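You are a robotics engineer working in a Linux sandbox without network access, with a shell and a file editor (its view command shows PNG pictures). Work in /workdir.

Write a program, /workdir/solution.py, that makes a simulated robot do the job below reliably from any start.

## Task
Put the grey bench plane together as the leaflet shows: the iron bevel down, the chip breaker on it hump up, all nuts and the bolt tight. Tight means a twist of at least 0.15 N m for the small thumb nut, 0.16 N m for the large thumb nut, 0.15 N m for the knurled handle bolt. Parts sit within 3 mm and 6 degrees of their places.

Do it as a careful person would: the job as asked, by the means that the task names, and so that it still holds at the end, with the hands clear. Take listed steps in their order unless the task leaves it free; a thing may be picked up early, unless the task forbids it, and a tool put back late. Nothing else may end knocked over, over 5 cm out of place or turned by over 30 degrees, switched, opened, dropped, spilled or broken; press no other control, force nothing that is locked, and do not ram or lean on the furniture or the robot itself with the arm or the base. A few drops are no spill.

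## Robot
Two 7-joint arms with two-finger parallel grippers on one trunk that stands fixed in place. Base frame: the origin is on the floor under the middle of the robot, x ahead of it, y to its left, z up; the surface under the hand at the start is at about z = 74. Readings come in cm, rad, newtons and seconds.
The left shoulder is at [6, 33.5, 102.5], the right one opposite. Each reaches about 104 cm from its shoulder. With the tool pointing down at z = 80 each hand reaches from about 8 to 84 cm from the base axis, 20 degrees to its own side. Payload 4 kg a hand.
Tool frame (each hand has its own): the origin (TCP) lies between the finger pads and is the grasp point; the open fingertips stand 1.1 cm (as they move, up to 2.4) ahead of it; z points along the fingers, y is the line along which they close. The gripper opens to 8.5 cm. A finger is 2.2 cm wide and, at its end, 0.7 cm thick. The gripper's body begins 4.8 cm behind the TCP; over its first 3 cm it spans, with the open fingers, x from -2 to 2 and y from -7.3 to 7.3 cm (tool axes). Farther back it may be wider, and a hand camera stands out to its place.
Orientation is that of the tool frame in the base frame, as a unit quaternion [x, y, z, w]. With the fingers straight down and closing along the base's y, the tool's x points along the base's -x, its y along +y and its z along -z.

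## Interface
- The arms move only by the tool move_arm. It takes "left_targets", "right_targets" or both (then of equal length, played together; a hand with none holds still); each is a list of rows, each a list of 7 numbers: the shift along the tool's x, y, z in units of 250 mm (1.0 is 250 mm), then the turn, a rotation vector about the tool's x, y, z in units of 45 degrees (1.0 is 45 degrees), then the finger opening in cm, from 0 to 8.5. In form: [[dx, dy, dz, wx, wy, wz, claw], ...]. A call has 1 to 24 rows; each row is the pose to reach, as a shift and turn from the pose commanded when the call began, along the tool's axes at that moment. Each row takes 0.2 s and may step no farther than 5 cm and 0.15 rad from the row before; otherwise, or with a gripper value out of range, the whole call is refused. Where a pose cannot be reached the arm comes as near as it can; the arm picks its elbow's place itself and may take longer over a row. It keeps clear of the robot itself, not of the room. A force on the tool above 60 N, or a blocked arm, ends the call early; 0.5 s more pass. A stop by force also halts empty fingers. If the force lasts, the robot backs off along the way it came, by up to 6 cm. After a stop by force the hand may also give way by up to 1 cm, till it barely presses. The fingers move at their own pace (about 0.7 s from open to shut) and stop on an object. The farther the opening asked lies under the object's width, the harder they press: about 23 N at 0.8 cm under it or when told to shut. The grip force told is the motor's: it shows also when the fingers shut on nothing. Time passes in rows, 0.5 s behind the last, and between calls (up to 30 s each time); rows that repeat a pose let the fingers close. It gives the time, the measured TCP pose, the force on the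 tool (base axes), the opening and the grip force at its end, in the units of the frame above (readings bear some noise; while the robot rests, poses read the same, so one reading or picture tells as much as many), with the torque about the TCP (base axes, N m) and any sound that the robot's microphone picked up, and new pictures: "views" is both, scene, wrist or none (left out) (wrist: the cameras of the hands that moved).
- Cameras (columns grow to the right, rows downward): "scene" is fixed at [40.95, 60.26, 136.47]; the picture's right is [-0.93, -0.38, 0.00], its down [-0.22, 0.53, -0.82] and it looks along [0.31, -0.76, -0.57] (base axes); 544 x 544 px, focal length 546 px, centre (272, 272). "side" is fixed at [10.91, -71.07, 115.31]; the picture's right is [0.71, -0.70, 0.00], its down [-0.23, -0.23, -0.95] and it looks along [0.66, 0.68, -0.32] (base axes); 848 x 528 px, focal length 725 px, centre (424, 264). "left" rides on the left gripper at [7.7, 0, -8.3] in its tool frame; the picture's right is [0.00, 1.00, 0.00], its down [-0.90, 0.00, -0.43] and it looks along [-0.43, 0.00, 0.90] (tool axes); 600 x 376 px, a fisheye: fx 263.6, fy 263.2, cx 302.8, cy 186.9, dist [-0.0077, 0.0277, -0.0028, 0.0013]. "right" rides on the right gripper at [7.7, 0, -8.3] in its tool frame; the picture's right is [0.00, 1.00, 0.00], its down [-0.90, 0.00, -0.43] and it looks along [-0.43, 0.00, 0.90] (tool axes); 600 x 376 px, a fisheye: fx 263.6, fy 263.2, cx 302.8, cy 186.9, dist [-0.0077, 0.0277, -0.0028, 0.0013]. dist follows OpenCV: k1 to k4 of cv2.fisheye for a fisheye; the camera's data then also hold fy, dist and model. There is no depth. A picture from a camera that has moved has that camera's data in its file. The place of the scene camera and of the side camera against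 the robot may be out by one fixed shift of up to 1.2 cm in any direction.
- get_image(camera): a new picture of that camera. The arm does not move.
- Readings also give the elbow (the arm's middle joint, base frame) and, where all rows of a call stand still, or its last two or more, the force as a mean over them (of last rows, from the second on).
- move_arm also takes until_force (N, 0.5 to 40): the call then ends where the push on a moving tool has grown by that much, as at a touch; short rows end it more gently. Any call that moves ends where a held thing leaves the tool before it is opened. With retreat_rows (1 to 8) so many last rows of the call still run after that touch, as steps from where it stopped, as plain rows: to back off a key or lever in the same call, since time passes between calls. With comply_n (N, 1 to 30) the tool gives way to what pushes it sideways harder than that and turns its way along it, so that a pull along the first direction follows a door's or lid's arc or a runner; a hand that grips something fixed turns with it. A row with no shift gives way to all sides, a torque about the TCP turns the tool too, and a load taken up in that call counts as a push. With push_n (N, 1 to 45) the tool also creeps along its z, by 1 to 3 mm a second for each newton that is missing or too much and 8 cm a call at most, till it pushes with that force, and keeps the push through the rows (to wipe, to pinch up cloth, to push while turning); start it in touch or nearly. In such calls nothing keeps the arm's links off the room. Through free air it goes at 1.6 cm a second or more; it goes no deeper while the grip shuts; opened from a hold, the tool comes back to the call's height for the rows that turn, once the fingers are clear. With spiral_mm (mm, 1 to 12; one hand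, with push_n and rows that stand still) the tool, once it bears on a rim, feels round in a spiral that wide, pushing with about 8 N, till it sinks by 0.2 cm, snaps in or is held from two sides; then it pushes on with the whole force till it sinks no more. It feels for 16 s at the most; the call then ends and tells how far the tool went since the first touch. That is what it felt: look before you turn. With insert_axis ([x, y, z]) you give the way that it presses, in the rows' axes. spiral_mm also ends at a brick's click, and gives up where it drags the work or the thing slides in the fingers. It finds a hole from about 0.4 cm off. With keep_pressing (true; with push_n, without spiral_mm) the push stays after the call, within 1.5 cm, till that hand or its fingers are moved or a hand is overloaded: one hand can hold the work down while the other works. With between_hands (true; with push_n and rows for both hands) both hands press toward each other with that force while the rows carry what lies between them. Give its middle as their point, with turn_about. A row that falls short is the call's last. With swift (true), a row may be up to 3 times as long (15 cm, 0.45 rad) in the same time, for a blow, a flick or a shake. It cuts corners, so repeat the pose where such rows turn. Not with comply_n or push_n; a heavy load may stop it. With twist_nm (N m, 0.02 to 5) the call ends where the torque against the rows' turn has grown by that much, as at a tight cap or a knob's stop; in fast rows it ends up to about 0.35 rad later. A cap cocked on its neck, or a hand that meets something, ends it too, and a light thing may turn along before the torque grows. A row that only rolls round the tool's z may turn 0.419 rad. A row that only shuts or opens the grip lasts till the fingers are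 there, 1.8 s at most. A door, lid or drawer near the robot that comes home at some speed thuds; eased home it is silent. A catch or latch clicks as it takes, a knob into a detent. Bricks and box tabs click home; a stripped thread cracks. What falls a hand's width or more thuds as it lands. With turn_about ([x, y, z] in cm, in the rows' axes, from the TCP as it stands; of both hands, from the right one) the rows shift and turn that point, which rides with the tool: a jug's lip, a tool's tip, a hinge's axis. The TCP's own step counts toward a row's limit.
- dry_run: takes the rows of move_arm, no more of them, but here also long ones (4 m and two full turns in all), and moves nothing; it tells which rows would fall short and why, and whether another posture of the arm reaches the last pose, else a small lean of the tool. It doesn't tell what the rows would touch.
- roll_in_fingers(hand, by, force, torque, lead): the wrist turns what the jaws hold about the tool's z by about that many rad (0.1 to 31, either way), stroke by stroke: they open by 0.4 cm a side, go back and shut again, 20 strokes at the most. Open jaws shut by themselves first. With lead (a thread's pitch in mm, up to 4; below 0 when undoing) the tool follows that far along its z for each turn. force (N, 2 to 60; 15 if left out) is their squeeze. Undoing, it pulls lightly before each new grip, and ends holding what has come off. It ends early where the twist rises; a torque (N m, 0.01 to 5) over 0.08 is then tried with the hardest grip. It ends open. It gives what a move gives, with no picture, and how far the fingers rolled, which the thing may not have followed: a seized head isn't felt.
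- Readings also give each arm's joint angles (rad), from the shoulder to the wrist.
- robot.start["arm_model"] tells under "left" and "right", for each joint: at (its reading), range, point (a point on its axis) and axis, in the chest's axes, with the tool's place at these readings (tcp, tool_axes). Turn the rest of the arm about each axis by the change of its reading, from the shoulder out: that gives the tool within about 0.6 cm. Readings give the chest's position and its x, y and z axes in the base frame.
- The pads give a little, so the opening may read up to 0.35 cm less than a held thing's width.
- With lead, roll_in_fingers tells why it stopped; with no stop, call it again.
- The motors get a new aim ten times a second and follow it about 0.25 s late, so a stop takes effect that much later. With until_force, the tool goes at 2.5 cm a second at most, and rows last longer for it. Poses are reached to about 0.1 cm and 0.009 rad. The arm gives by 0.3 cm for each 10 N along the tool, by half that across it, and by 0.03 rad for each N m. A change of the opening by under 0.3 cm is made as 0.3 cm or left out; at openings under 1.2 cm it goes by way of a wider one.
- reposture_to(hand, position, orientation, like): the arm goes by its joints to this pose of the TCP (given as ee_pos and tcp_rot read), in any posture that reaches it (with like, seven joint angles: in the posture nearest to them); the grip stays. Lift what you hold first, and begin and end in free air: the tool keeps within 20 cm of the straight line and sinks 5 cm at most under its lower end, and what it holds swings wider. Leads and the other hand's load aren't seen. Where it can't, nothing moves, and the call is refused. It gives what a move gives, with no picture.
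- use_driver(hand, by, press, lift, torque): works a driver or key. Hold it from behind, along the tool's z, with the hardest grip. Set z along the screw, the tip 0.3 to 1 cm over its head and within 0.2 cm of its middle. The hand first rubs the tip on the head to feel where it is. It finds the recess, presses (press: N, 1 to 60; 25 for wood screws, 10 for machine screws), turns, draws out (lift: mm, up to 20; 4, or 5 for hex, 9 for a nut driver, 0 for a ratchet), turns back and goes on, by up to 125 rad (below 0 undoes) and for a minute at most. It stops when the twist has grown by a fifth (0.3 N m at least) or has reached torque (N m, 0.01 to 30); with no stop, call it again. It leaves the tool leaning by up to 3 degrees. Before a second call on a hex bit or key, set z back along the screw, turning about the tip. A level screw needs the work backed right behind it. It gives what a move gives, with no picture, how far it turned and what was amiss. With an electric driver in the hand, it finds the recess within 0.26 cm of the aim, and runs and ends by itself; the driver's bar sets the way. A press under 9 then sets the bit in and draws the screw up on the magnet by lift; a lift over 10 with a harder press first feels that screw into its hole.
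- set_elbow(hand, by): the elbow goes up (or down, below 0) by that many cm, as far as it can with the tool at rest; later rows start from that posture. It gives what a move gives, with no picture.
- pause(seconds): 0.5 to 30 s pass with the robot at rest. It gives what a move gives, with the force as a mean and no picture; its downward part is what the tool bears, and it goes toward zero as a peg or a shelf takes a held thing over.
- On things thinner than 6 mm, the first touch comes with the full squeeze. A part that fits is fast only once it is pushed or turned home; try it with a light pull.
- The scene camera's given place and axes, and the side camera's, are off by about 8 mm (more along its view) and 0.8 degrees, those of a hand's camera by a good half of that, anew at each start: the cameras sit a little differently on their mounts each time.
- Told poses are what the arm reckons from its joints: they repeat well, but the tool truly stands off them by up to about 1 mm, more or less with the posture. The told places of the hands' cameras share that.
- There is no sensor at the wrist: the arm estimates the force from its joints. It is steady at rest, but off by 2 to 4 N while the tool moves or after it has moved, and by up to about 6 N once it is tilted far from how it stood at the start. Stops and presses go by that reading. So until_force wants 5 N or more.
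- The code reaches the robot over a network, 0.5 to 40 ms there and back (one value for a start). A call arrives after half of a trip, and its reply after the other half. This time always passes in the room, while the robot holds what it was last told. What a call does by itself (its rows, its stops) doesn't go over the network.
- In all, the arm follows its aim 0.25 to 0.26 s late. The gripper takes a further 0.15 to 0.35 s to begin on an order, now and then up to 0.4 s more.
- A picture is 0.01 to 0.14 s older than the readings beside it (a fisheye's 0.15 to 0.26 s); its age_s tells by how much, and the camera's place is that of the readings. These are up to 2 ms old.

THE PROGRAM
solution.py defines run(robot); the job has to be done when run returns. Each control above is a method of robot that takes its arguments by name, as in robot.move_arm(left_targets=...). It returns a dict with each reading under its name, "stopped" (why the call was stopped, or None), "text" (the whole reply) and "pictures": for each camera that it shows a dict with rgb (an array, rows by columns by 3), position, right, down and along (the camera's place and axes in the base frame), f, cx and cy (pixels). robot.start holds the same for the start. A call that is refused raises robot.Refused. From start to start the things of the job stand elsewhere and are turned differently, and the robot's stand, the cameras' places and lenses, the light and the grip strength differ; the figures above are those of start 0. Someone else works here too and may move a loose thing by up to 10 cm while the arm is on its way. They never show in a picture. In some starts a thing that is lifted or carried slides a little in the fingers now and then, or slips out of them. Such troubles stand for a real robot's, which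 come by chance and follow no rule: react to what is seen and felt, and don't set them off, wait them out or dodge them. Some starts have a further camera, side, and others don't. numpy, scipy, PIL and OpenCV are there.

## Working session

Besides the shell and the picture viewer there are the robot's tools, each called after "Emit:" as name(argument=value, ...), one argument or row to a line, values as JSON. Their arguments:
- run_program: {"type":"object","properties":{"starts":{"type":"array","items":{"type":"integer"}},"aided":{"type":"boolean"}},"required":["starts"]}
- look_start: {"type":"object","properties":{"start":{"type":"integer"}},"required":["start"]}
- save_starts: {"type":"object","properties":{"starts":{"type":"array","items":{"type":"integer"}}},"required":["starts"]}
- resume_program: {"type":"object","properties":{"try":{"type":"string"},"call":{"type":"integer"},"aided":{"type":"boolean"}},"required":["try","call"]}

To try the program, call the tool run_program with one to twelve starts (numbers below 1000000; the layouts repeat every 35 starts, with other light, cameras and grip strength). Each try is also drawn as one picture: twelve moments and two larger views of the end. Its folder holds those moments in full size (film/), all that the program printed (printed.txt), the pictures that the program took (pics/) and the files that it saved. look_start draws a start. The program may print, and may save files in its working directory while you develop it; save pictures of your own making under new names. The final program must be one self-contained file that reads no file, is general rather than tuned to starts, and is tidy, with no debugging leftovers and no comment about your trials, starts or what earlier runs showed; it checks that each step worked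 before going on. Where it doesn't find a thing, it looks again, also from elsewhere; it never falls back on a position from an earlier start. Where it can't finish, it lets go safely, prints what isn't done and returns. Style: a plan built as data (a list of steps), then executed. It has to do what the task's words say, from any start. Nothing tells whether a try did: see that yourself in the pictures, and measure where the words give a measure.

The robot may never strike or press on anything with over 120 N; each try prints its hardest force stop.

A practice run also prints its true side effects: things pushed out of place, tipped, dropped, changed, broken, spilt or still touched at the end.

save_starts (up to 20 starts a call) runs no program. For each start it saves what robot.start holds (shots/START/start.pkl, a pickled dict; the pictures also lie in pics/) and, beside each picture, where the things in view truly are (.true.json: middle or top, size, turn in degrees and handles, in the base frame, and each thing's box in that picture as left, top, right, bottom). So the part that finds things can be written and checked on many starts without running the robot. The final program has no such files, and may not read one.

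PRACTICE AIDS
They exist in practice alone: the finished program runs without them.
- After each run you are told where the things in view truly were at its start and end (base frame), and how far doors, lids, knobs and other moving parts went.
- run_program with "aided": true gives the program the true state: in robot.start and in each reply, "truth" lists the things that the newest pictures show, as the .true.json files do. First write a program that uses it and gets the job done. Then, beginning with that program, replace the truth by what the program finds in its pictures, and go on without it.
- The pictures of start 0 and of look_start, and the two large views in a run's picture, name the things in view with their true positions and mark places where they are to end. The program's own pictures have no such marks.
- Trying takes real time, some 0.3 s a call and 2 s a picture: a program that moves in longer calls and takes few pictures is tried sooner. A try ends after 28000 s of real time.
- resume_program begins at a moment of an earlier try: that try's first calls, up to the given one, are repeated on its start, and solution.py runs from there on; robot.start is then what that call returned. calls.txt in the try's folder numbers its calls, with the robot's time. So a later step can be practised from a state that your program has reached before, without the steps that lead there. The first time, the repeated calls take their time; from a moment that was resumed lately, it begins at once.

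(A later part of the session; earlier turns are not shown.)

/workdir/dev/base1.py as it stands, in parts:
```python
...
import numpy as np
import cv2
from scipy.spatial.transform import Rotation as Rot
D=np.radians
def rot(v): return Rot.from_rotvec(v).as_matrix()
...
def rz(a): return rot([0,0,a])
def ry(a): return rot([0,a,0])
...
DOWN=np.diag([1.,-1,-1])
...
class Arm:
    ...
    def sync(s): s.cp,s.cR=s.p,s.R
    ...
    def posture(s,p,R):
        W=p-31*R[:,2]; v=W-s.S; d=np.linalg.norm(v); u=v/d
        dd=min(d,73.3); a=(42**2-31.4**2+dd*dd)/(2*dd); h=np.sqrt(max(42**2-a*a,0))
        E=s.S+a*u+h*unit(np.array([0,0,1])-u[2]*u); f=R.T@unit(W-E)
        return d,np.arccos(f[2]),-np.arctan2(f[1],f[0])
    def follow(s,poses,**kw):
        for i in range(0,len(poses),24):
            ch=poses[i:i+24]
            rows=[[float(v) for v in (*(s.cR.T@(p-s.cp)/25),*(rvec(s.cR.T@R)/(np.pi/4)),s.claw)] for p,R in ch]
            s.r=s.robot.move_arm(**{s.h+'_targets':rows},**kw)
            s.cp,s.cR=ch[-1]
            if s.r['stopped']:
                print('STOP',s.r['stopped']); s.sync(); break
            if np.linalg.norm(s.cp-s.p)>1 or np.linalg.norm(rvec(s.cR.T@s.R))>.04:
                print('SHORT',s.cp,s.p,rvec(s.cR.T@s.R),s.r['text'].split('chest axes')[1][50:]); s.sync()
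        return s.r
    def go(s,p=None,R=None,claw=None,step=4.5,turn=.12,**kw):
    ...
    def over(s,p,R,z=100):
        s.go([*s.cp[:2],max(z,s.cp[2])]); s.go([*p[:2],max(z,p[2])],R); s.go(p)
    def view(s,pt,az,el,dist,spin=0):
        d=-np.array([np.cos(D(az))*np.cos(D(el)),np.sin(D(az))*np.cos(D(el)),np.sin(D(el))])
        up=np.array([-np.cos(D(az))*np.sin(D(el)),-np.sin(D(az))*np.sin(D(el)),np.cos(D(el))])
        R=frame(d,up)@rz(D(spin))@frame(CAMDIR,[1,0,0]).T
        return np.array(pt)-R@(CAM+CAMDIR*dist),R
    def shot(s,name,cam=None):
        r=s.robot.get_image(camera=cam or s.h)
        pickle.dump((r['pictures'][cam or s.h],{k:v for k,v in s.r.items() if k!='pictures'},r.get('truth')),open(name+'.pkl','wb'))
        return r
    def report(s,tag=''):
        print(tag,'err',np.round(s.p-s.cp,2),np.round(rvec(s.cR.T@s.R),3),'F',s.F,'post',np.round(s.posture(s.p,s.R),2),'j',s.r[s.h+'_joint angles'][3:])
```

Emit:
run_program(
  starts=[5],
  aided=true,
)

```text
start 5: the program crashed; ended at 165 s after 101 calls; force stops 0; side effects: none; picture: runs/004_start5/film.png
truly, at the start (base frame, cm): grey plane body middle [51.5, 4.8, 77.6], turned -101.0 degrees; plane frog middle [44.5, -21.8, 75.2], turned -90.0 degrees; plane handle middle [66.1, -20.5, 79.7], turned -157.0 degrees; new plane iron middle [64.0, 30.2, 75.7], turned -90.0 degrees; blued chip breaker middle [55.0, 30.1, 75.9], turned -90.0 degrees; brass lever cap middle [47.6, 30.2, 76.0], turned -92.0 degrees; steel knob ring middle [39.7, -3.6, 74.4], turned -31.0 degrees; plane knob middle [63.7, -36.1, 76.6], turned 167.0 degrees; small thumb nut middle [41.2, 7.0, 74.9], turned -70.0 degrees; knurled handle bolt middle [66.0, -28.5, 81.2], turned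 -90.0 degrees; large thumb nut middle [58.1, 38.8, 74.7], turned 14.0 degrees; small thumb nut middle [61.3, -2.3, 74.9], turned -78.0 degrees
truly, at the end (base frame, cm): grey plane body middle [51.5, 4.8, 77.6], turned -101.0 degrees; plane frog middle [44.5, -21.8, 75.2], turned -90.0 degrees; plane handle middle [66.1, -20.5, 79.7], turned -157.0 degrees; new plane iron middle [64.0, 30.2, 75.7], turned -90.0 degrees; blued chip breaker middle [55.0, 30.1, 75.9], turned -90.0 degrees; brass lever cap middle [47.6, 30.2, 76.0], turned -92.0 degrees; steel knob ring middle [39.7, -3.6, 74.4], turned -31.0 degrees; plane knob middle [63.7, -36.1, 76.6], turned 167.0 degrees; small thumb nut middle [41.2, 7.0, 74.9], turned -70.0 degrees; knurled handle bolt middle [66.0, -28.5, 81.2], turned -90.0 degrees; large thumb nut middle [58.1, 38.8, 74.7], turned 14.0 degrees; small thumb nut middle [61.3, -2.3, 74.9], turned -78.0 degrees; wide chip breaker middle [47.0, -49.0, 75.6], turned -90.0 degrees; narrow chip breaker middle [56.0, -49.0, 75.6], turned -90.0 degrees; medium chip breaker middle [65.0, -49.0, 75.6], turned -90.0 degrees
-1.6  1.5] post [49.07  0.94  1.37] j [1.686, -1.621, -2.047, 3.063]
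rack4 err [ 0.06 -0.04 -0.  ] [ 0.002  0.001 -0.003] F [ 3.1 -5.2  0. ] post [66.94  1.86 -2.47] j [0.885, -2.309, -1.841, 0.67]
iron0 err [ 0.02 -0.01  0.05] [ 0.004  0.002 -0.001] F [ 0.2 -3.4 -0.4] post [41.82  0.08 -0.61] j [1.96, -2.047, -0.143, 2.012]
skip iron (180, 45, 17) 26.39256051615742 1.8367157948660984 3.0476409955578814
skip bevel (180, 30, 15) 33.357293406835865 2.15644302209122 -2.9880720823341194
skip bevel (140, 30, 15) 48.016131240213085 1.492886187966474 -3.1284003234080764
skip bevel (90, 30, 15) 75.10979174988783 2.0924001581209426 2.0836401758807916
brk0 err [ 0.05 -0.04 -0.04] [ 0.001 -0.004 -0.004] F [ 0.9 -1.7  2.6] post [33.16  0.12 -2.84] j [2.264, -2.066, 0.248, 1.927]
skip brk (180, 45, 16) 20.51194880063605 2.284546260356297 2.8474173561631217
skip cap (180, 90, 15) 26.163681913711805 0.28398121077445876 -3.0624497600573872
skip cap (180, 45, 16) 16.663528150044687 2.5760428440403804 2.1027828659473116
SHORT [43.16350956 32.91500357 96.        ] [47.66 31.48 96.14] [-0.74536456 -0.04313134  2.70819773] 0]]
Traceback (most recent call last):
  File "solution.py", line 81, in run
    views(L,'cap',[48,30,76],[(180,90,15),(180,45,16),(150,30,16)])
    ~~~~~^^^^^^^^^^^^^^^^^^^^^^^^^^^^^^^^^^^^^^^^^^^^^^^^^^^^^^^^^^
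  File "solution.py", line 73, in views
    A.over(p,R,96); A.go(); A.shot(f'{name}{i}'); A.report(f'{name}{i}')
    ~~~~~~^^^^^^^^
  File "solution.py", line 54, in over
    s.go([*s.cp[:2],max(z,s.cp[2])]); s.go([*p[:2],max(z,p[2])],R); s.go(p)
                                      ~~~~^^^^^^^^^^^^^^^^^^^^^^^^
  File "solution.py", line 52, in go
    return s.follow([(s.cp+(p-s.cp)*t,rot(sw*t)@s.cR@rz(tw*t)) for t in np.arange(1,n+1)/n],**kw)
           ~~~~~~~~^^^^^^^^^^^^^^^^^^^^^^^^^^^^^^^^^^^^^^^^^^^^^^^^^^^^^^^^^^^^^^^^^^^^^^^^^^^^^^
  File "solution.py", line 36, in follow
    s.r=s.robot.move_arm(**{s.h+'_targets':rows},**kw)
        ~~~~~~~~~~~~~~~~^^^^^^^^^^^^^^^^^^^^^^^^^^^^^^
Refused: row 1 steps farther than a row can; nothing moved
```

```bash
cd /workdir; head -32 runs/004_start5/printed.txt | cut -c1-200; cat > show.py <<'E'
import pickle,cv2,numpy as np,sys
def load(f): return pickle.load(open(f,'rb'))
def mont(files,cols=2,crop=(0,376,0,600),k=1.3,out='/tmp/a.png'):
    ims=[]
    for f in files:
        im=load(f)[0]['rgb'][crop[0]:crop[1],crop[2]:crop[3],::-1]
        im=cv2.resize(im,None,fx=k,fy=k,interpolation=cv2.INTER_CUBIC); cv2.putText(im,f.split('/')[-1][:-4],(5,20),0,.6,(0,255,0),1); ims.append(im)
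    while len(ims)%cols: ims.append(ims[0]*0)
    cv2.imwrite(out,np.vstack([np.hstack(ims[i:i+cols]) for i in range(0,len(ims),cols)]))
E
ls runs/004_start5
```

```text
body0 err [-0.08 -0.02  0.05] [ 0.     0.002 -0.   ] F [-0.5 -2.1  2.5] post [44.47  0.6  -1.2 ] j [1.869, 0.787, 0.682, -1.386]
body1 err [-0.01 -0.02 -0.02] [ 0.001 -0.001  0.   ] F [ 0.4 -1.8  0.5] post [50.63  0.91  1.65] j [1.623, 0.515, 0.892, 0.785]
body2 err [-0.04 -0.03 -0.03] [-0.001 -0.006 -0.   ] F [ 1.   0.4 -0.9] post [66.74  1.65 -2.37] j [0.895, 0.344, 1.639, -2.386]
body3 err [ 0.01  0.03 -0.04] [ 0.001 -0.001  0.003] F [ 1.3 -3.7 -0.3] post [29.73  1.18  2.99] j [2.351, 1.918, 2.014, -3.058]
SHORT [38.60847676  5.         77.50582387] [38.59  4.96 79.27] [-2.82880643e-03  8.51072071e-04 -1.07996425e-05] 0]]
body4 err [0.   0.   0.05] [ 0.    -0.001 -0.   ] F [ 0.6 -6.4  1.3] post [36.87  1.6   2.71] j [2.138, 1.655, 1.717, 2.697]
skip body (135, 40, 25) 20.47770599979965 1.932944592020352 -2.36358825560305
SHORT [52.         19.55512968 96.        ] [39.68  6.2  96.11] [ 1.43547515  0.23418248 -0.2508041 ] 0]]
SHORT [52.         19.55512968 84.76313125] [40.31  6.67 95.53] [0. 0. 0.] 0]]
body6 err [-0.01 -0.01 -0.01] [ 0.001 -0.     0.001] F [ 0.4 -5.4  0.8] post [24.28  1.64  2.81] j [2.534, 1.813, 2.049, 2.89]
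body7 err [ 0.03  0.08 -0.01] [-0.002 -0.003 -0.006] F [ 0.5 -0.4 -1.1] post [65.49  1.43 -0.45] j [0.949, 0.545, 1.497, -0.789]
toe0 err [-0.03 -0.04  0.  ] [ 0.001 -0.004 -0.006] F [ 1.1 -0.9  1.7] post [38.78  0.3  -1.44] j [2.061, 1.3, 0.529, -1.747]
skip toe (180, 45, 20) 26.218865534838244 1.512154847515453 2.629247864941422
toe2 err [-0.11  0.03 -0.08] [ 0.007  0.006 -0.006] F [-0.1 -3.7  0.3] post [51.36  1.31  2.73] j [1.581, 0.852, 1.07, 1.232]
heel0 err [ 0.03 -0.    0.01] [ 0.003 -0.003 -0.005] F [ 2.  -2.9  0.7] post [46.38  0.48 -1.65] j [1.806, 1.169, 0.668, -1.892]
skip heel (180, 45, 17) 40.41982999985906 1.2387018975927575 3.100449638751791
SHORT [46.88932897  3.25386568 78.33456081] [47.07  3.39 80.  ] [-0.00768235  0.00085158  0.59942225] 0]]
heel2 err [0. 0. 0.] [ 0.001  0.    -0.001] F [ 1.8 -4.3  2.1] post [29.34  1.34 -2.33] j [2.346, -0.609, -1.007, -3.054]
rack0 err [-0.08 -0.03 -0.08] [ 0.    -0.004 -0.   ] F [ 1.2 -1.4  0.4] post [35.84  0.16 -0.38] j [2.138, -1.44, -1.602, 1.71]
SHORT [56.         33.38845458 96.        ] [54.58 32.09 95.89] [ 0.21371729 -0.09896748 -0.55546591] 0]]
SHORT [56.         33.38845458 87.19596948] [54.63 32.27 94.81] [ 0.00146681 -0.00900699 -0.00983945] 0]]
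rack1 err [ 0.   -0.01  0.01] [0. 0. 0.] F [ 0.  -1.4 -0.6] post [48.99  0.92  1.35] j [1.686, -1.616, -2.042, 3.058]
skip rack (180, 45, 22) 15.30872967488238 2.5096266373105376 2.588689668760746
SHORT [56.         39.47653382 96.        ] [54.56 32.33 96.06] [ 0.47003861 -1.02472374 -0.42546869] 0]]
SHORT [56.         39.47653382 78.49900116] [54.49 32.6  95.16] [0. 0. 0.] 0]]
rack3 err [ 0.01 -0.01  0.01] [0. 0. 0.] F [ 0.3 -1.6  1.5] post [49.07  0.94  1.37] j [1.686, -1.621, -2.047, 3.063]
rack4 err [ 0.06 -0.04 -0.  ] [ 0.002  0.001 -0.003] F [ 3.1 -5.2  0. ] post [66.94  1.86 -2.47] j [0.885, -2.309, -1.841, 0.67]
iron0 err [ 0.02 -0.01  0.05] [ 0.004  0.002 -0.001] F [ 0.2 -3.4 -0.4] post [41.82  0.08 -0.61] j [1.96, -2.047, -0.143, 2.012]
skip iron (180, 45, 17) 26.39256051615742 1.8367157948660984 3.0476409955578814
skip bevel (180, 30, 15) 33.357293406835865 2.15644302209122 -2.9880720823341194
skip bevel (140, 30, 15) 48.016131240213085 1.492886187966474 -3.1284003234080764
skip bevel (90, 30, 15) 75.10979174988783 2.0924001581209426 2.0836401758807916
body0.pkl
body1.pkl
body2.pkl
body3.pkl
body4.pkl
body6.pkl
body7.pkl
brk0.pkl
calls.txt
film
film.png
heel0.pkl
heel2.pkl
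iron0.pkl
pics
printed.txt
rack0.pkl
rack1.pkl
rack3.pkl
rack4.pkl
solution.py
toe0.pkl
toe2.pkl
```

```bash
cd /workdir; python3 -c "
from show import *
mont([f'runs/004_start5/{n}.pkl' for n in ['body0','body3','body4','heel0','rack0','iron0']],k=1.4)"
```

```text
(no output)
```

View /tmp/a.png

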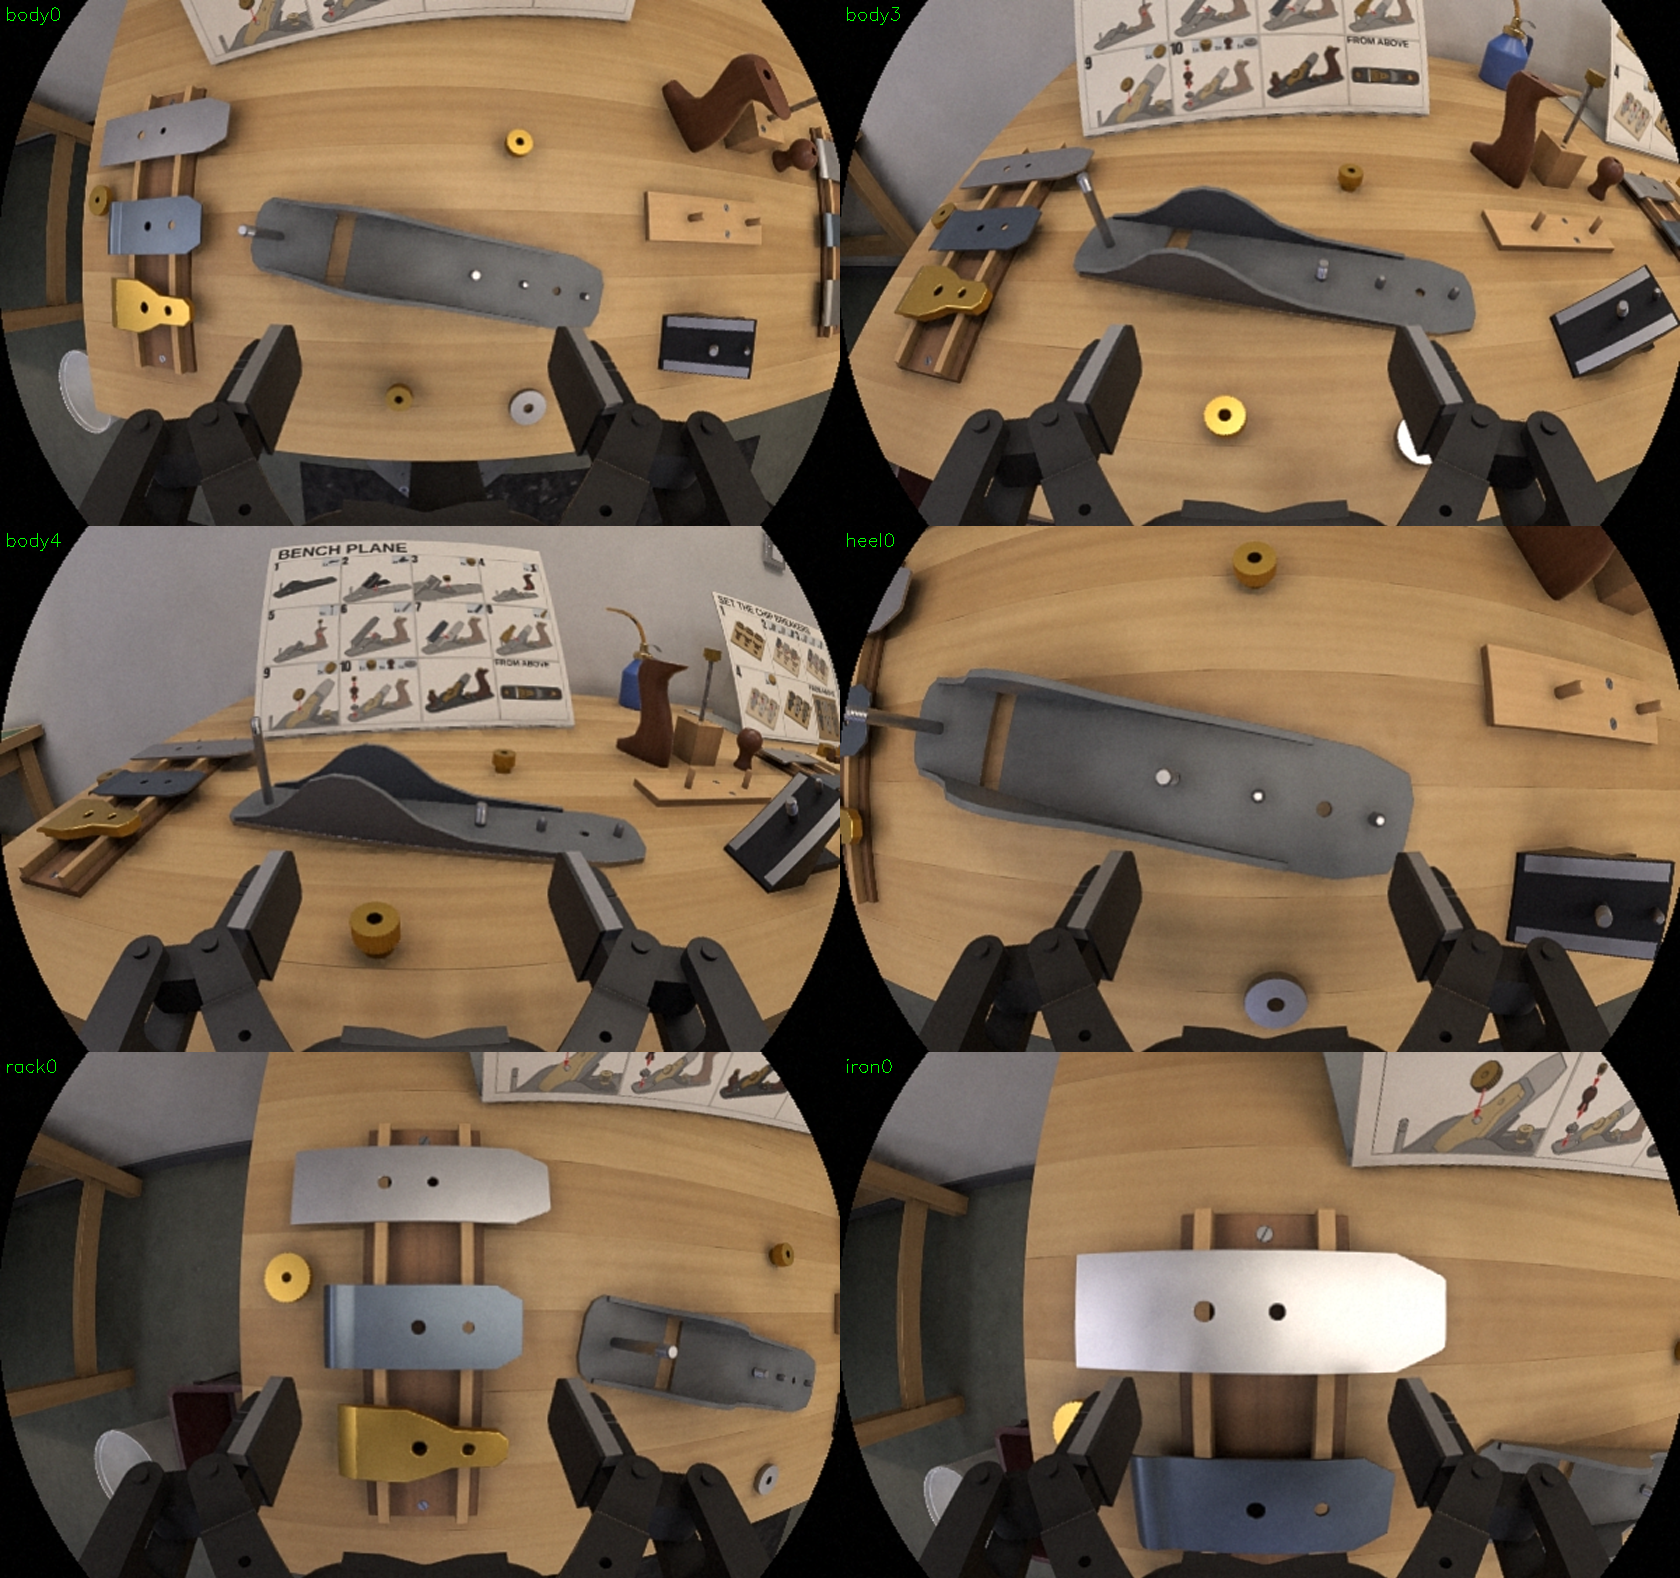

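```bash
cd /workdir; python3 - <<'E'
s=open('dev/base1.py').read()
s=s.replace('''    def follow(s,''','''    def ik(s,p,R):
        sg=1 if s.h=='left' else -1
        v=p-30.95*R[:,2]-np.array([6,33*sg,102.5]); r0=max(np.hypot(v[0],v[1]),3)
        az=np.arctan2(v[1],v[0])-sg*np.arcsin(2.46/r0); r=np.sqrt(r0**2-2.46**2); d=np.hypot(r,v[2])
        j4=np.arccos(np.clip((d*d-42.08**2-31.43**2)/(2*42.08*31.43),-1,1))
        j2=np.arctan2(r,v[2])-np.arctan2(31.43*np.sin(j4),42.08+31.43*np.cos(j4))
        w=Rot.from_matrix((rz(az)@ry(j2+j4)).T@R@rz(np.pi)).as_euler('ZYZ')
        return np.array([-az*sg,j2,0,j4,w[0]*sg,w[1],w[2]*sg])
    def ok(s,p,R):
        j=s.ik(np.array(p,float),R); return .3<j[3]<2.48 and abs(j[4])<3 and j[5]<2 and abs(j[6])<3 and abs(j[0])<2
    def jump(s,p,R):
        p=np.array(p,float); t=s.r['time_s']
        s.r=s.robot.reposture_to(hand=s.h,position=p.tolist(),orientation=Rot.from_matrix(R).as_quat().tolist(),like=s.ik(p,R).tolist())
        s.cp,s.cR=p,R
        if s.r['stopped']: print('JSTOP',s.r['stopped']); s.sync()
        return s.r['time_s']-t
    def follow(s,''')
s=s.replace("""s.go([*s.cp[:2],max(z,s.cp[2])]); s.go([*p[:2],max(z,p[2])],R); s.go(p)""","""if s.cp[2]<z: s.go([*s.cp[:2],z])
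        s.jump([*p[:2],max(z,p[2])],R); s.go(p)""")
s=s.replace("""'post',np.round(s.posture(s.p,s.R),2),'j',s.r[s.h+'_joint angles'][3:])""","""'dj',np.round(s.ik(s.p,s.R)-s.r[s.h+'_joint angles'],2),s.r['time_s'])""")
s=s.replace("import cv2\n","import cv2\nnp.set_printoptions(suppress=True,linewidth=200,precision=3)\n")
s+='''
def views(A,name,pt,lst,z=93):
    for i,v in enumerate(lst):
        for spin in ([v[3]] if len(v)>3 else [0,20,-20,45,-45]):
            p,R=A.view(pt,*v[:3],spin)
            if A.ok(p,R) and A.ok([*p[:2],max(z,p[2])],R) and p[2]-abs(R[2,1])*6>77.5: break
        else: print('skip',name,v); continue
        try: A.over(p,R,z)
        except A.robot.Refused as e: print('refused',name,v,e); continue
        A.shot(f'{name}{i}'); A.report(f'{name}{i}')
'''
open('dev/base1.py','w').write(s)
E
cat dev/base1.py > solution.py; cat >> solution.py <<'E'
def run(robot):
    L=Arm(robot,'left'); Q=Arm(robot,'right')
    T={t['name']:t for t in robot.start['truth']}
    print(L.jump([35,55,105],DOWN)); print(L.r['text'][-300:])
    f=T['plane frog']['centre']
    views(Q,'frog',[f[0],f[1],77],[(0,90,18),(90,90,18),(270,90,18),(180,50,20),(180,30,28),(200,40,22),(270,45,20),(90,55,20),(225,40,22),(135,40,22),(0,55,18,180),(90,40,18,180),(45,40,18,180),(-45,40,18,180),(180,20,18,180),(135,20,18,180)])
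    Q.over([35,-55,105],DOWN)
    h=T['plane handle']['centre']
    views(L,'handle',[h[0],h[1],81],[(0,90,20),(90,90,20),(90,30,24),(90,15,20,180),(135,20,20,180),(180,20,20,180),(45,30,20,180),(0,45,20,180),(270,50,20,180)],96)
    i=T['new plane iron']['centre']
    views(L,'bevel',[i[0],i[1]+7,76],[(180,20,16,180),(135,20,16,180),(90,25,16,180)])
    i=T['brass lever cap']['centre']
    views(L,'cap',[i[0],i[1],76],[(0,90,16),(90,90,16),(180,20,16,180),(135,25,16,180),(225,25,16,180),(90,35,16,180),(270,40,16,180)])
    i=T['blued chip breaker']['centre']
    views(L,'brk',[i[0],i[1],76],[(0,90,16),(90,90,16),(180,25,16,180),(135,25,16,180),(225,30,16,180)])
E
```

```text
(no output)
```

Emit:
run_program(
  starts=[18],
  aided=true,
)

```text
start 18: the program ran to its end; ended at 303 s after 127 calls; force stops 0; side effects: none; picture: runs/005_start18/film.png
truly, at the start (base frame, cm): grey plane body middle [62.2, 2.9, 77.6], turned -74.0 degrees; plane frog middle [54.5, -21.8, 75.2], turned -90.0 degrees; plane handle middle [49.5, 5.7, 79.7], turned 2.0 degrees; new plane iron middle [74.0, 30.2, 75.7], turned -90.0 degrees; blued chip breaker middle [65.0, 30.1, 75.9], turned -90.0 degrees; brass lever cap middle [55.5, 31.6, 76.0], turned -90.0 degrees; steel knob ring middle [76.8, 4.0, 74.4], turned 114.0 degrees; plane knob middle [73.6, -10.3, 75.6], turned 145.0 degrees; small thumb nut middle [50.7, 21.3, 74.9], turned -130.0 degrees; knurled handle bolt middle [76.0, -28.5, 81.2], turned -90.0 degrees; large thumb nut middle [50.5, -4.9, 74.7], turned -60.0 degrees; small thumb nut middle [50.8, -11.0, 74.9], turned 61.0 degrees; wide chip breaker middle [57.0, -49.0, 75.6], turned -90.0 degrees; narrow chip breaker middle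 [66.0, -49.0, 75.6], turned -90.0 degrees
truly, at the end (base frame, cm): grey plane body middle [62.2, 2.9, 77.6], turned -74.0 degrees; plane frog middle [54.5, -21.8, 75.2], turned -90.0 degrees; plane handle middle [49.5, 5.7, 79.7], turned 2.0 degrees; new plane iron middle [74.0, 30.2, 75.7], turned -90.0 degrees; blued chip breaker middle [65.0, 30.1, 75.9], turned -90.0 degrees; brass lever cap middle [55.5, 31.6, 76.0], turned -90.0 degrees; steel knob ring middle [76.8, 4.0, 74.4], turned 114.0 degrees; plane knob middle [73.6, -10.3, 75.6], turned 145.0 degrees; small thumb nut middle [50.7, 21.3, 74.9], turned -130.0 degrees; knurled handle bolt middle [76.0, -28.5, 81.2], turned -90.0 degrees; large thumb nut middle [50.5, -4.9, 74.7], turned -60.0 degrees; small thumb nut middle [50.8, -11.0, 74.9], turned 61.0 degrees; wide chip breaker middle [57.0, -49.0, 75.6], turned -90.0 degrees; plane leaflet middle [93.3, 3.3, 87.3], turned -94.0 degrees; narrow chip breaker middle [66.0, -49.0, 75.6], turned -90.0 degrees
dle0 err [-0.01 -0.01  0.09] [ 0.003  0.002 -0.003] F [-0.5 -2.2  1.7] dj [ 0.06 -0.    0.06  0.   -0.06 -0.01 -0.02] 137.1
handle1 err [-0.02 -0.01  0.01] [ 0.003 -0.002 -0.002] F [-2.5  0.   0.1] dj [ 0.09 -0.    0.04  0.   -0.03 -0.02 -0.03] 142.8
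handle2 err [ 0.01 -0.01 -0.04] [-0.002 -0.002 -0.002] F [-0.5  0.5 -0.5] dj [ 0.06 -0.    0.01  0.   -0.06 -0.    0.  ] 149.0
handle3 err [-0.03 -0.01 -0.03] [-0.003 -0.003  0.003] F [-2.3  0.1 -0.4] dj [ 0.07 -0.    0.01  0.   -0.05 -0.02 -0.01] 162.6
skip handle (135, 20, 20, 180)
handle5 err [-0.04 -0.02 -0.03] [-0.003  0.    -0.003] F [-1.8 -1.1  1.7] dj [ 0.05  0.   -0.04  0.   -0.08  0.05  0.  ] 172.3
handle6 err [-0.01  0.01 -0.03] [-0.001 -0.004  0.001] F [-0.7  1.   0. ] dj [ 0.04 -0.   -0.01  0.   -0.01 -0.02 -0.04] 180.5
handle7 err [-0.02  0.03  0.01] [-0.002 -0.006 -0.002] F [-0.7 -0.1  1.6] dj [ 0.04 -0.   -0.    0.   -0.01 -0.01 -0.04] 184.4
handle8 err [0.04 0.06 0.06] [ 0.001  0.    -0.004] F [-1.7 -1.3  1.6] dj [ 0.05 -0.    0.01  0.01 -0.02  0.   -0.04] 190.7
skip bevel (180, 20, 16, 180)
bevel1 err [ 0.   -0.    0.08] [ 0.002 -0.002  0.002] F [-2.2  0.8  0.2] dj [ 0.09 -0.    0.08  0.   -0.09  0.02  0.02] 199.4
skip bevel (90, 25, 16, 180)
cap0 err [-0.01  0.03 -0.07] [0.001 0.    0.006] F [-1.3  0.1  0.6] dj [ 0.01  0.   -0.07  0.    0.03  0.   -0.07] 207.2
cap1 err [ 0.06  0.   -0.03] [ 0.002  0.005 -0.001] F [-1.5 -1.1  0. ] dj [ 0.06  0.    0.02  0.   -0.03 -0.01 -0.02] 224.4
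skip cap (180, 20, 16, 180)
cap3 err [-0.01 -0.08 -0.02] [ 0.    -0.001 -0.002] F [-1.1  1.7  0.6] dj [ 0.15 -0.01  0.11  0.01 -0.09  0.05  0.01] 236.4
cap4 err [0.07 0.04 0.01] [ 0.    -0.    -0.002] F [-2.1 -1.1  1.4] dj [-0.01 -0.   -0.11  0.   -0.02  0.09 -0.03] 246.6
cap5 err [ 0.03 -0.01  0.06] [-0.    -0.003  0.004] F [-1.7  1.6  0.7] dj [ 0.05 -0.   -0.    0.   -0.02 -0.02 -0.04] 256.4
cap6 err [0.04 0.02 0.  ] [-0.002 -0.002  0.002] F [-1.1 -1.2  1.3] dj [ 0.03  0.   -0.03 -0.    0.01  0.02 -0.06] 265.5
skip brk (0, 90, 16)
brk1 err [0.06 0.02 0.05] [0.001 0.002 0.003] F [-1.5  0.2  0.3] dj [ 0.04 -0.   -0.    0.   -0.01 -0.02 -0.04] 271.2
brk2 err [ 0.01 -0.08  0.04] [-0.001 -0.003 -0.002] F [-2.6 -0.3  1.1] dj [ 0.51 -0.12  0.63  0.02  0.52 -0.19 -0.78] 280.9
brk3 err [-0.03  0.05 -0.04] [-0.    -0.001 -0.003] F [-1.1  0.9  0.1] dj [ 0.14 -0.01  0.13  0.01 -0.11  0.05  0.03] 292.4
brk4 err [ 0.   -0.1   0.06] [-0.002 -0.004 -0.002] F [-2.  -1.5  0.8] dj [-0.02 -0.   -0.11  0.    0.07  0.08 -0.09] 303.4
```

```bash
cd /workdir; grep -E "^(frog|skip|refu)" runs/005_start18/printed.txt | cut -c1-140|head -18; python3 -c "
from show import *
import glob
mont(sorted(glob.glob('runs/005_start18/frog*.pkl')),cols=4,crop=(90,280,190,410),k=1.9)"
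```

```text
frog0 err [-0.04 -0.03  0.  ] [0.002 0.002 0.002] F [-0.4  0.4  1.1] dj [ 0.06 -0.    0.06  0.   -0.06 -0.   -0.01] 10.2
frog1 err [0.01 0.07 0.04] [-0.003  0.004  0.001] F [0.7 0.9 0.1] dj [ 0.01 -0.   -0.06  0.    0.03  0.02 -0.07] 27.6
frog2 err [ 0.03  0.04 -0.04] [ 0.     0.001 -0.001] F [-1.9 -0.9 -0.2] dj [ 0.09 -0.    0.06  0.   -0.06 -0.01 -0.01] 42.8
frog3 err [ 0.04 -0.02 -0.03] [0.004 0.002 0.001] F [-2.2  2.2  1. ] dj [ 0.1   0.    0.01  0.   -0.08 -0.02 -0.01] 52.6
skip frog (180, 30, 28)
skip frog (200, 40, 22)
frog6 err [-0.02  0.02 -0.06] [ 0.002  0.001 -0.003] F [-2.9 -1.1  0.6] dj [ 0.06 -0.    0.03 -0.   -0.06 -0.   -0.  ] 63.4
frog7 err [ 0.   -0.06  0.03] [0.001 0.005 0.001] F [1.2 2.3 0.6] dj [ 0.02  0.   -0.06  0.    0.02  0.03 -0.05] 80.4
refused frog (225, 40, 22) it found no way there; nothing moved
frog9 err [ 0.05  0.05 -0.01] [-0.001  0.004  0.004] F [-2.5  4.1  2. ] dj [ 0.02  0.   -0.06  0.   -0.02  0.06 -0.03] 86.1
frog10 err [0.03 0.04 0.08] [-0.002 -0.001  0.004] F [-0.8 -1.1  0.1] dj [ 0.05 -0.    0.01  0.   -0.02 -0.   -0.04] 96.4
frog11 err [0.03 0.04 0.05] [ 0.002 -0.003  0.004] F [0.2 0.1 1.2] dj [ 0.05 -0.    0.01  0.   -0.02  0.01 -0.03] 102.2
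frog12 err [ 0.04  0.   -0.02] [-0.002 -0.001 -0.004] F [ 1.9 -0.1  0.5] dj [ 0.04 -0.   -0.    0.   -0.01  0.   -0.04] 107.8
frog13 err [-0.01  0.02  0.05] [ 0.002 -0.002 -0.002] F [ 0.3 -0.9  0.1] dj [ 0.03 -0.   -0.02  0.    0.   -0.02 -0.04] 113.8
skip frog (180, 20, 18, 180)
frog15 err [ 0.01 -0.01  0.  ] [ 0.002 -0.    -0.001] F [-0.1  0.8  0.2] dj [ 0.01  0.   -0.07  0.   -0.01  0.06 -0.04] 123.0
skip handle (135, 20, 20, 180)
skip bevel (180, 20, 16, 180)
```

View /tmp/a.png

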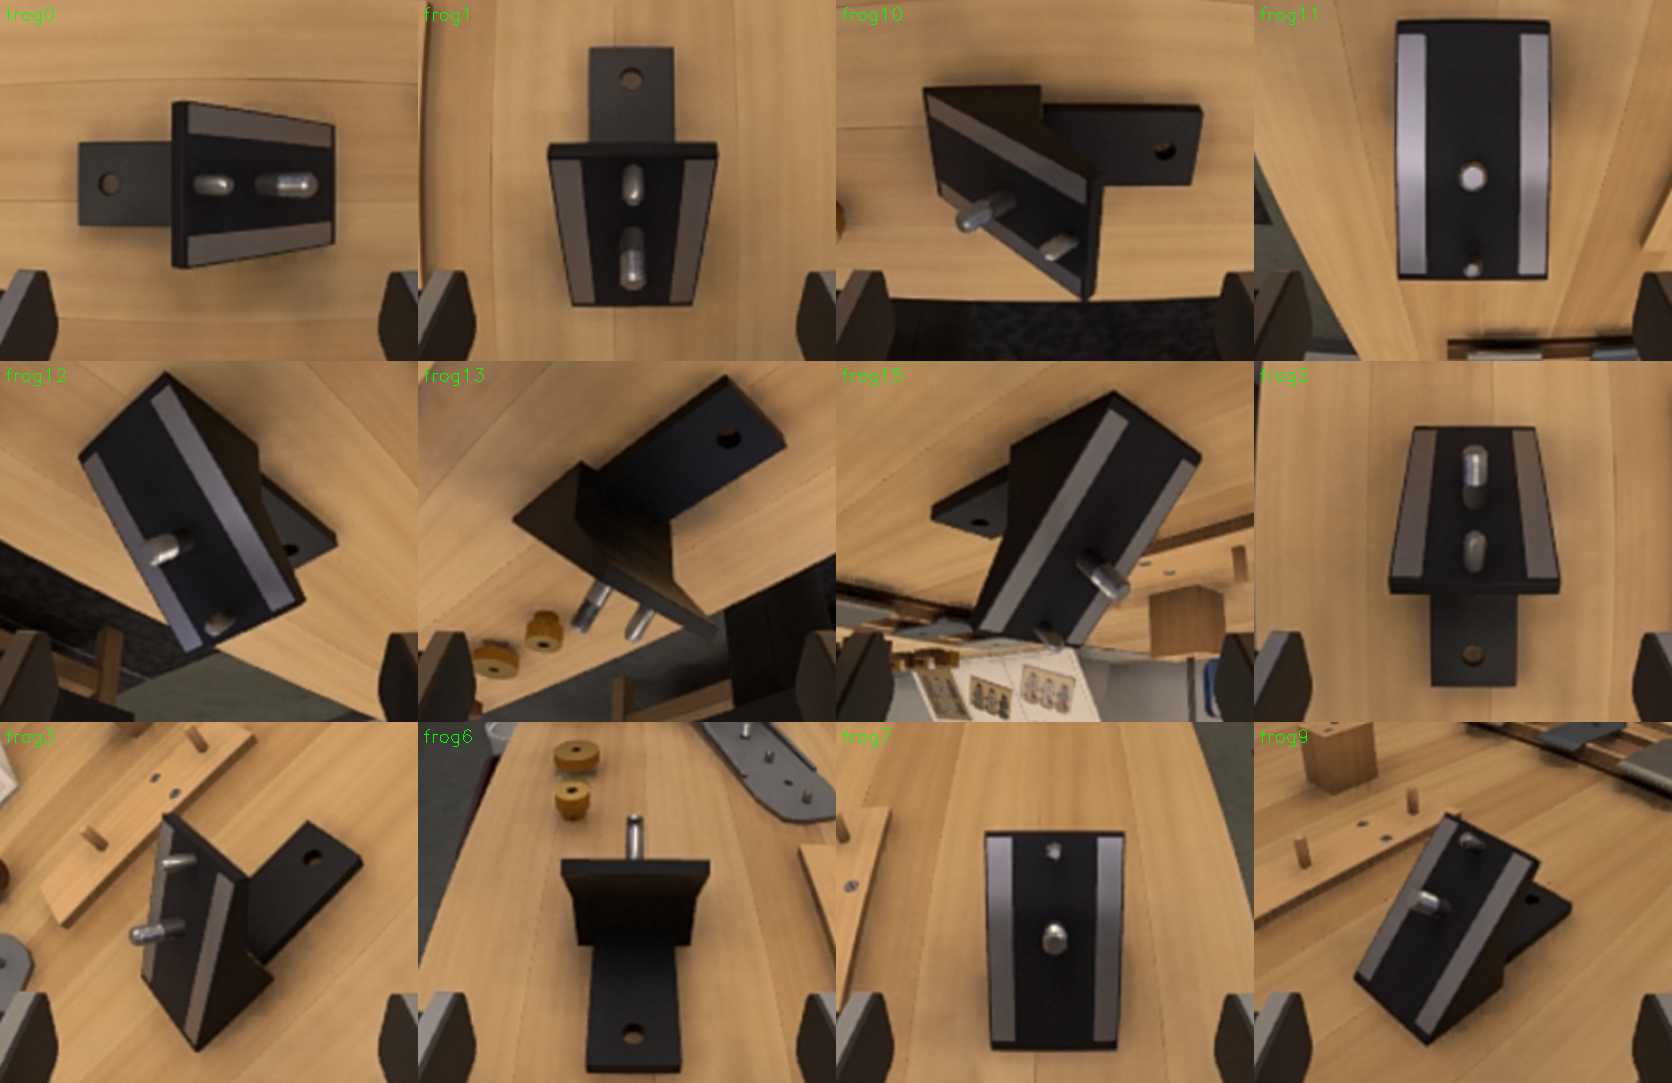

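```bash
cd /workdir; python3 -c "
from show import *
import glob
mont([f'runs/005_start18/{n}.pkl' for n in 'handle0 handle2 handle3 handle5 handle7 bevel1 cap0 cap3 cap4 cap5 brk2 brk3'.split()],cols=4,crop=(80,290,190,410),k=1.8)"
```

```text
(no output)
```

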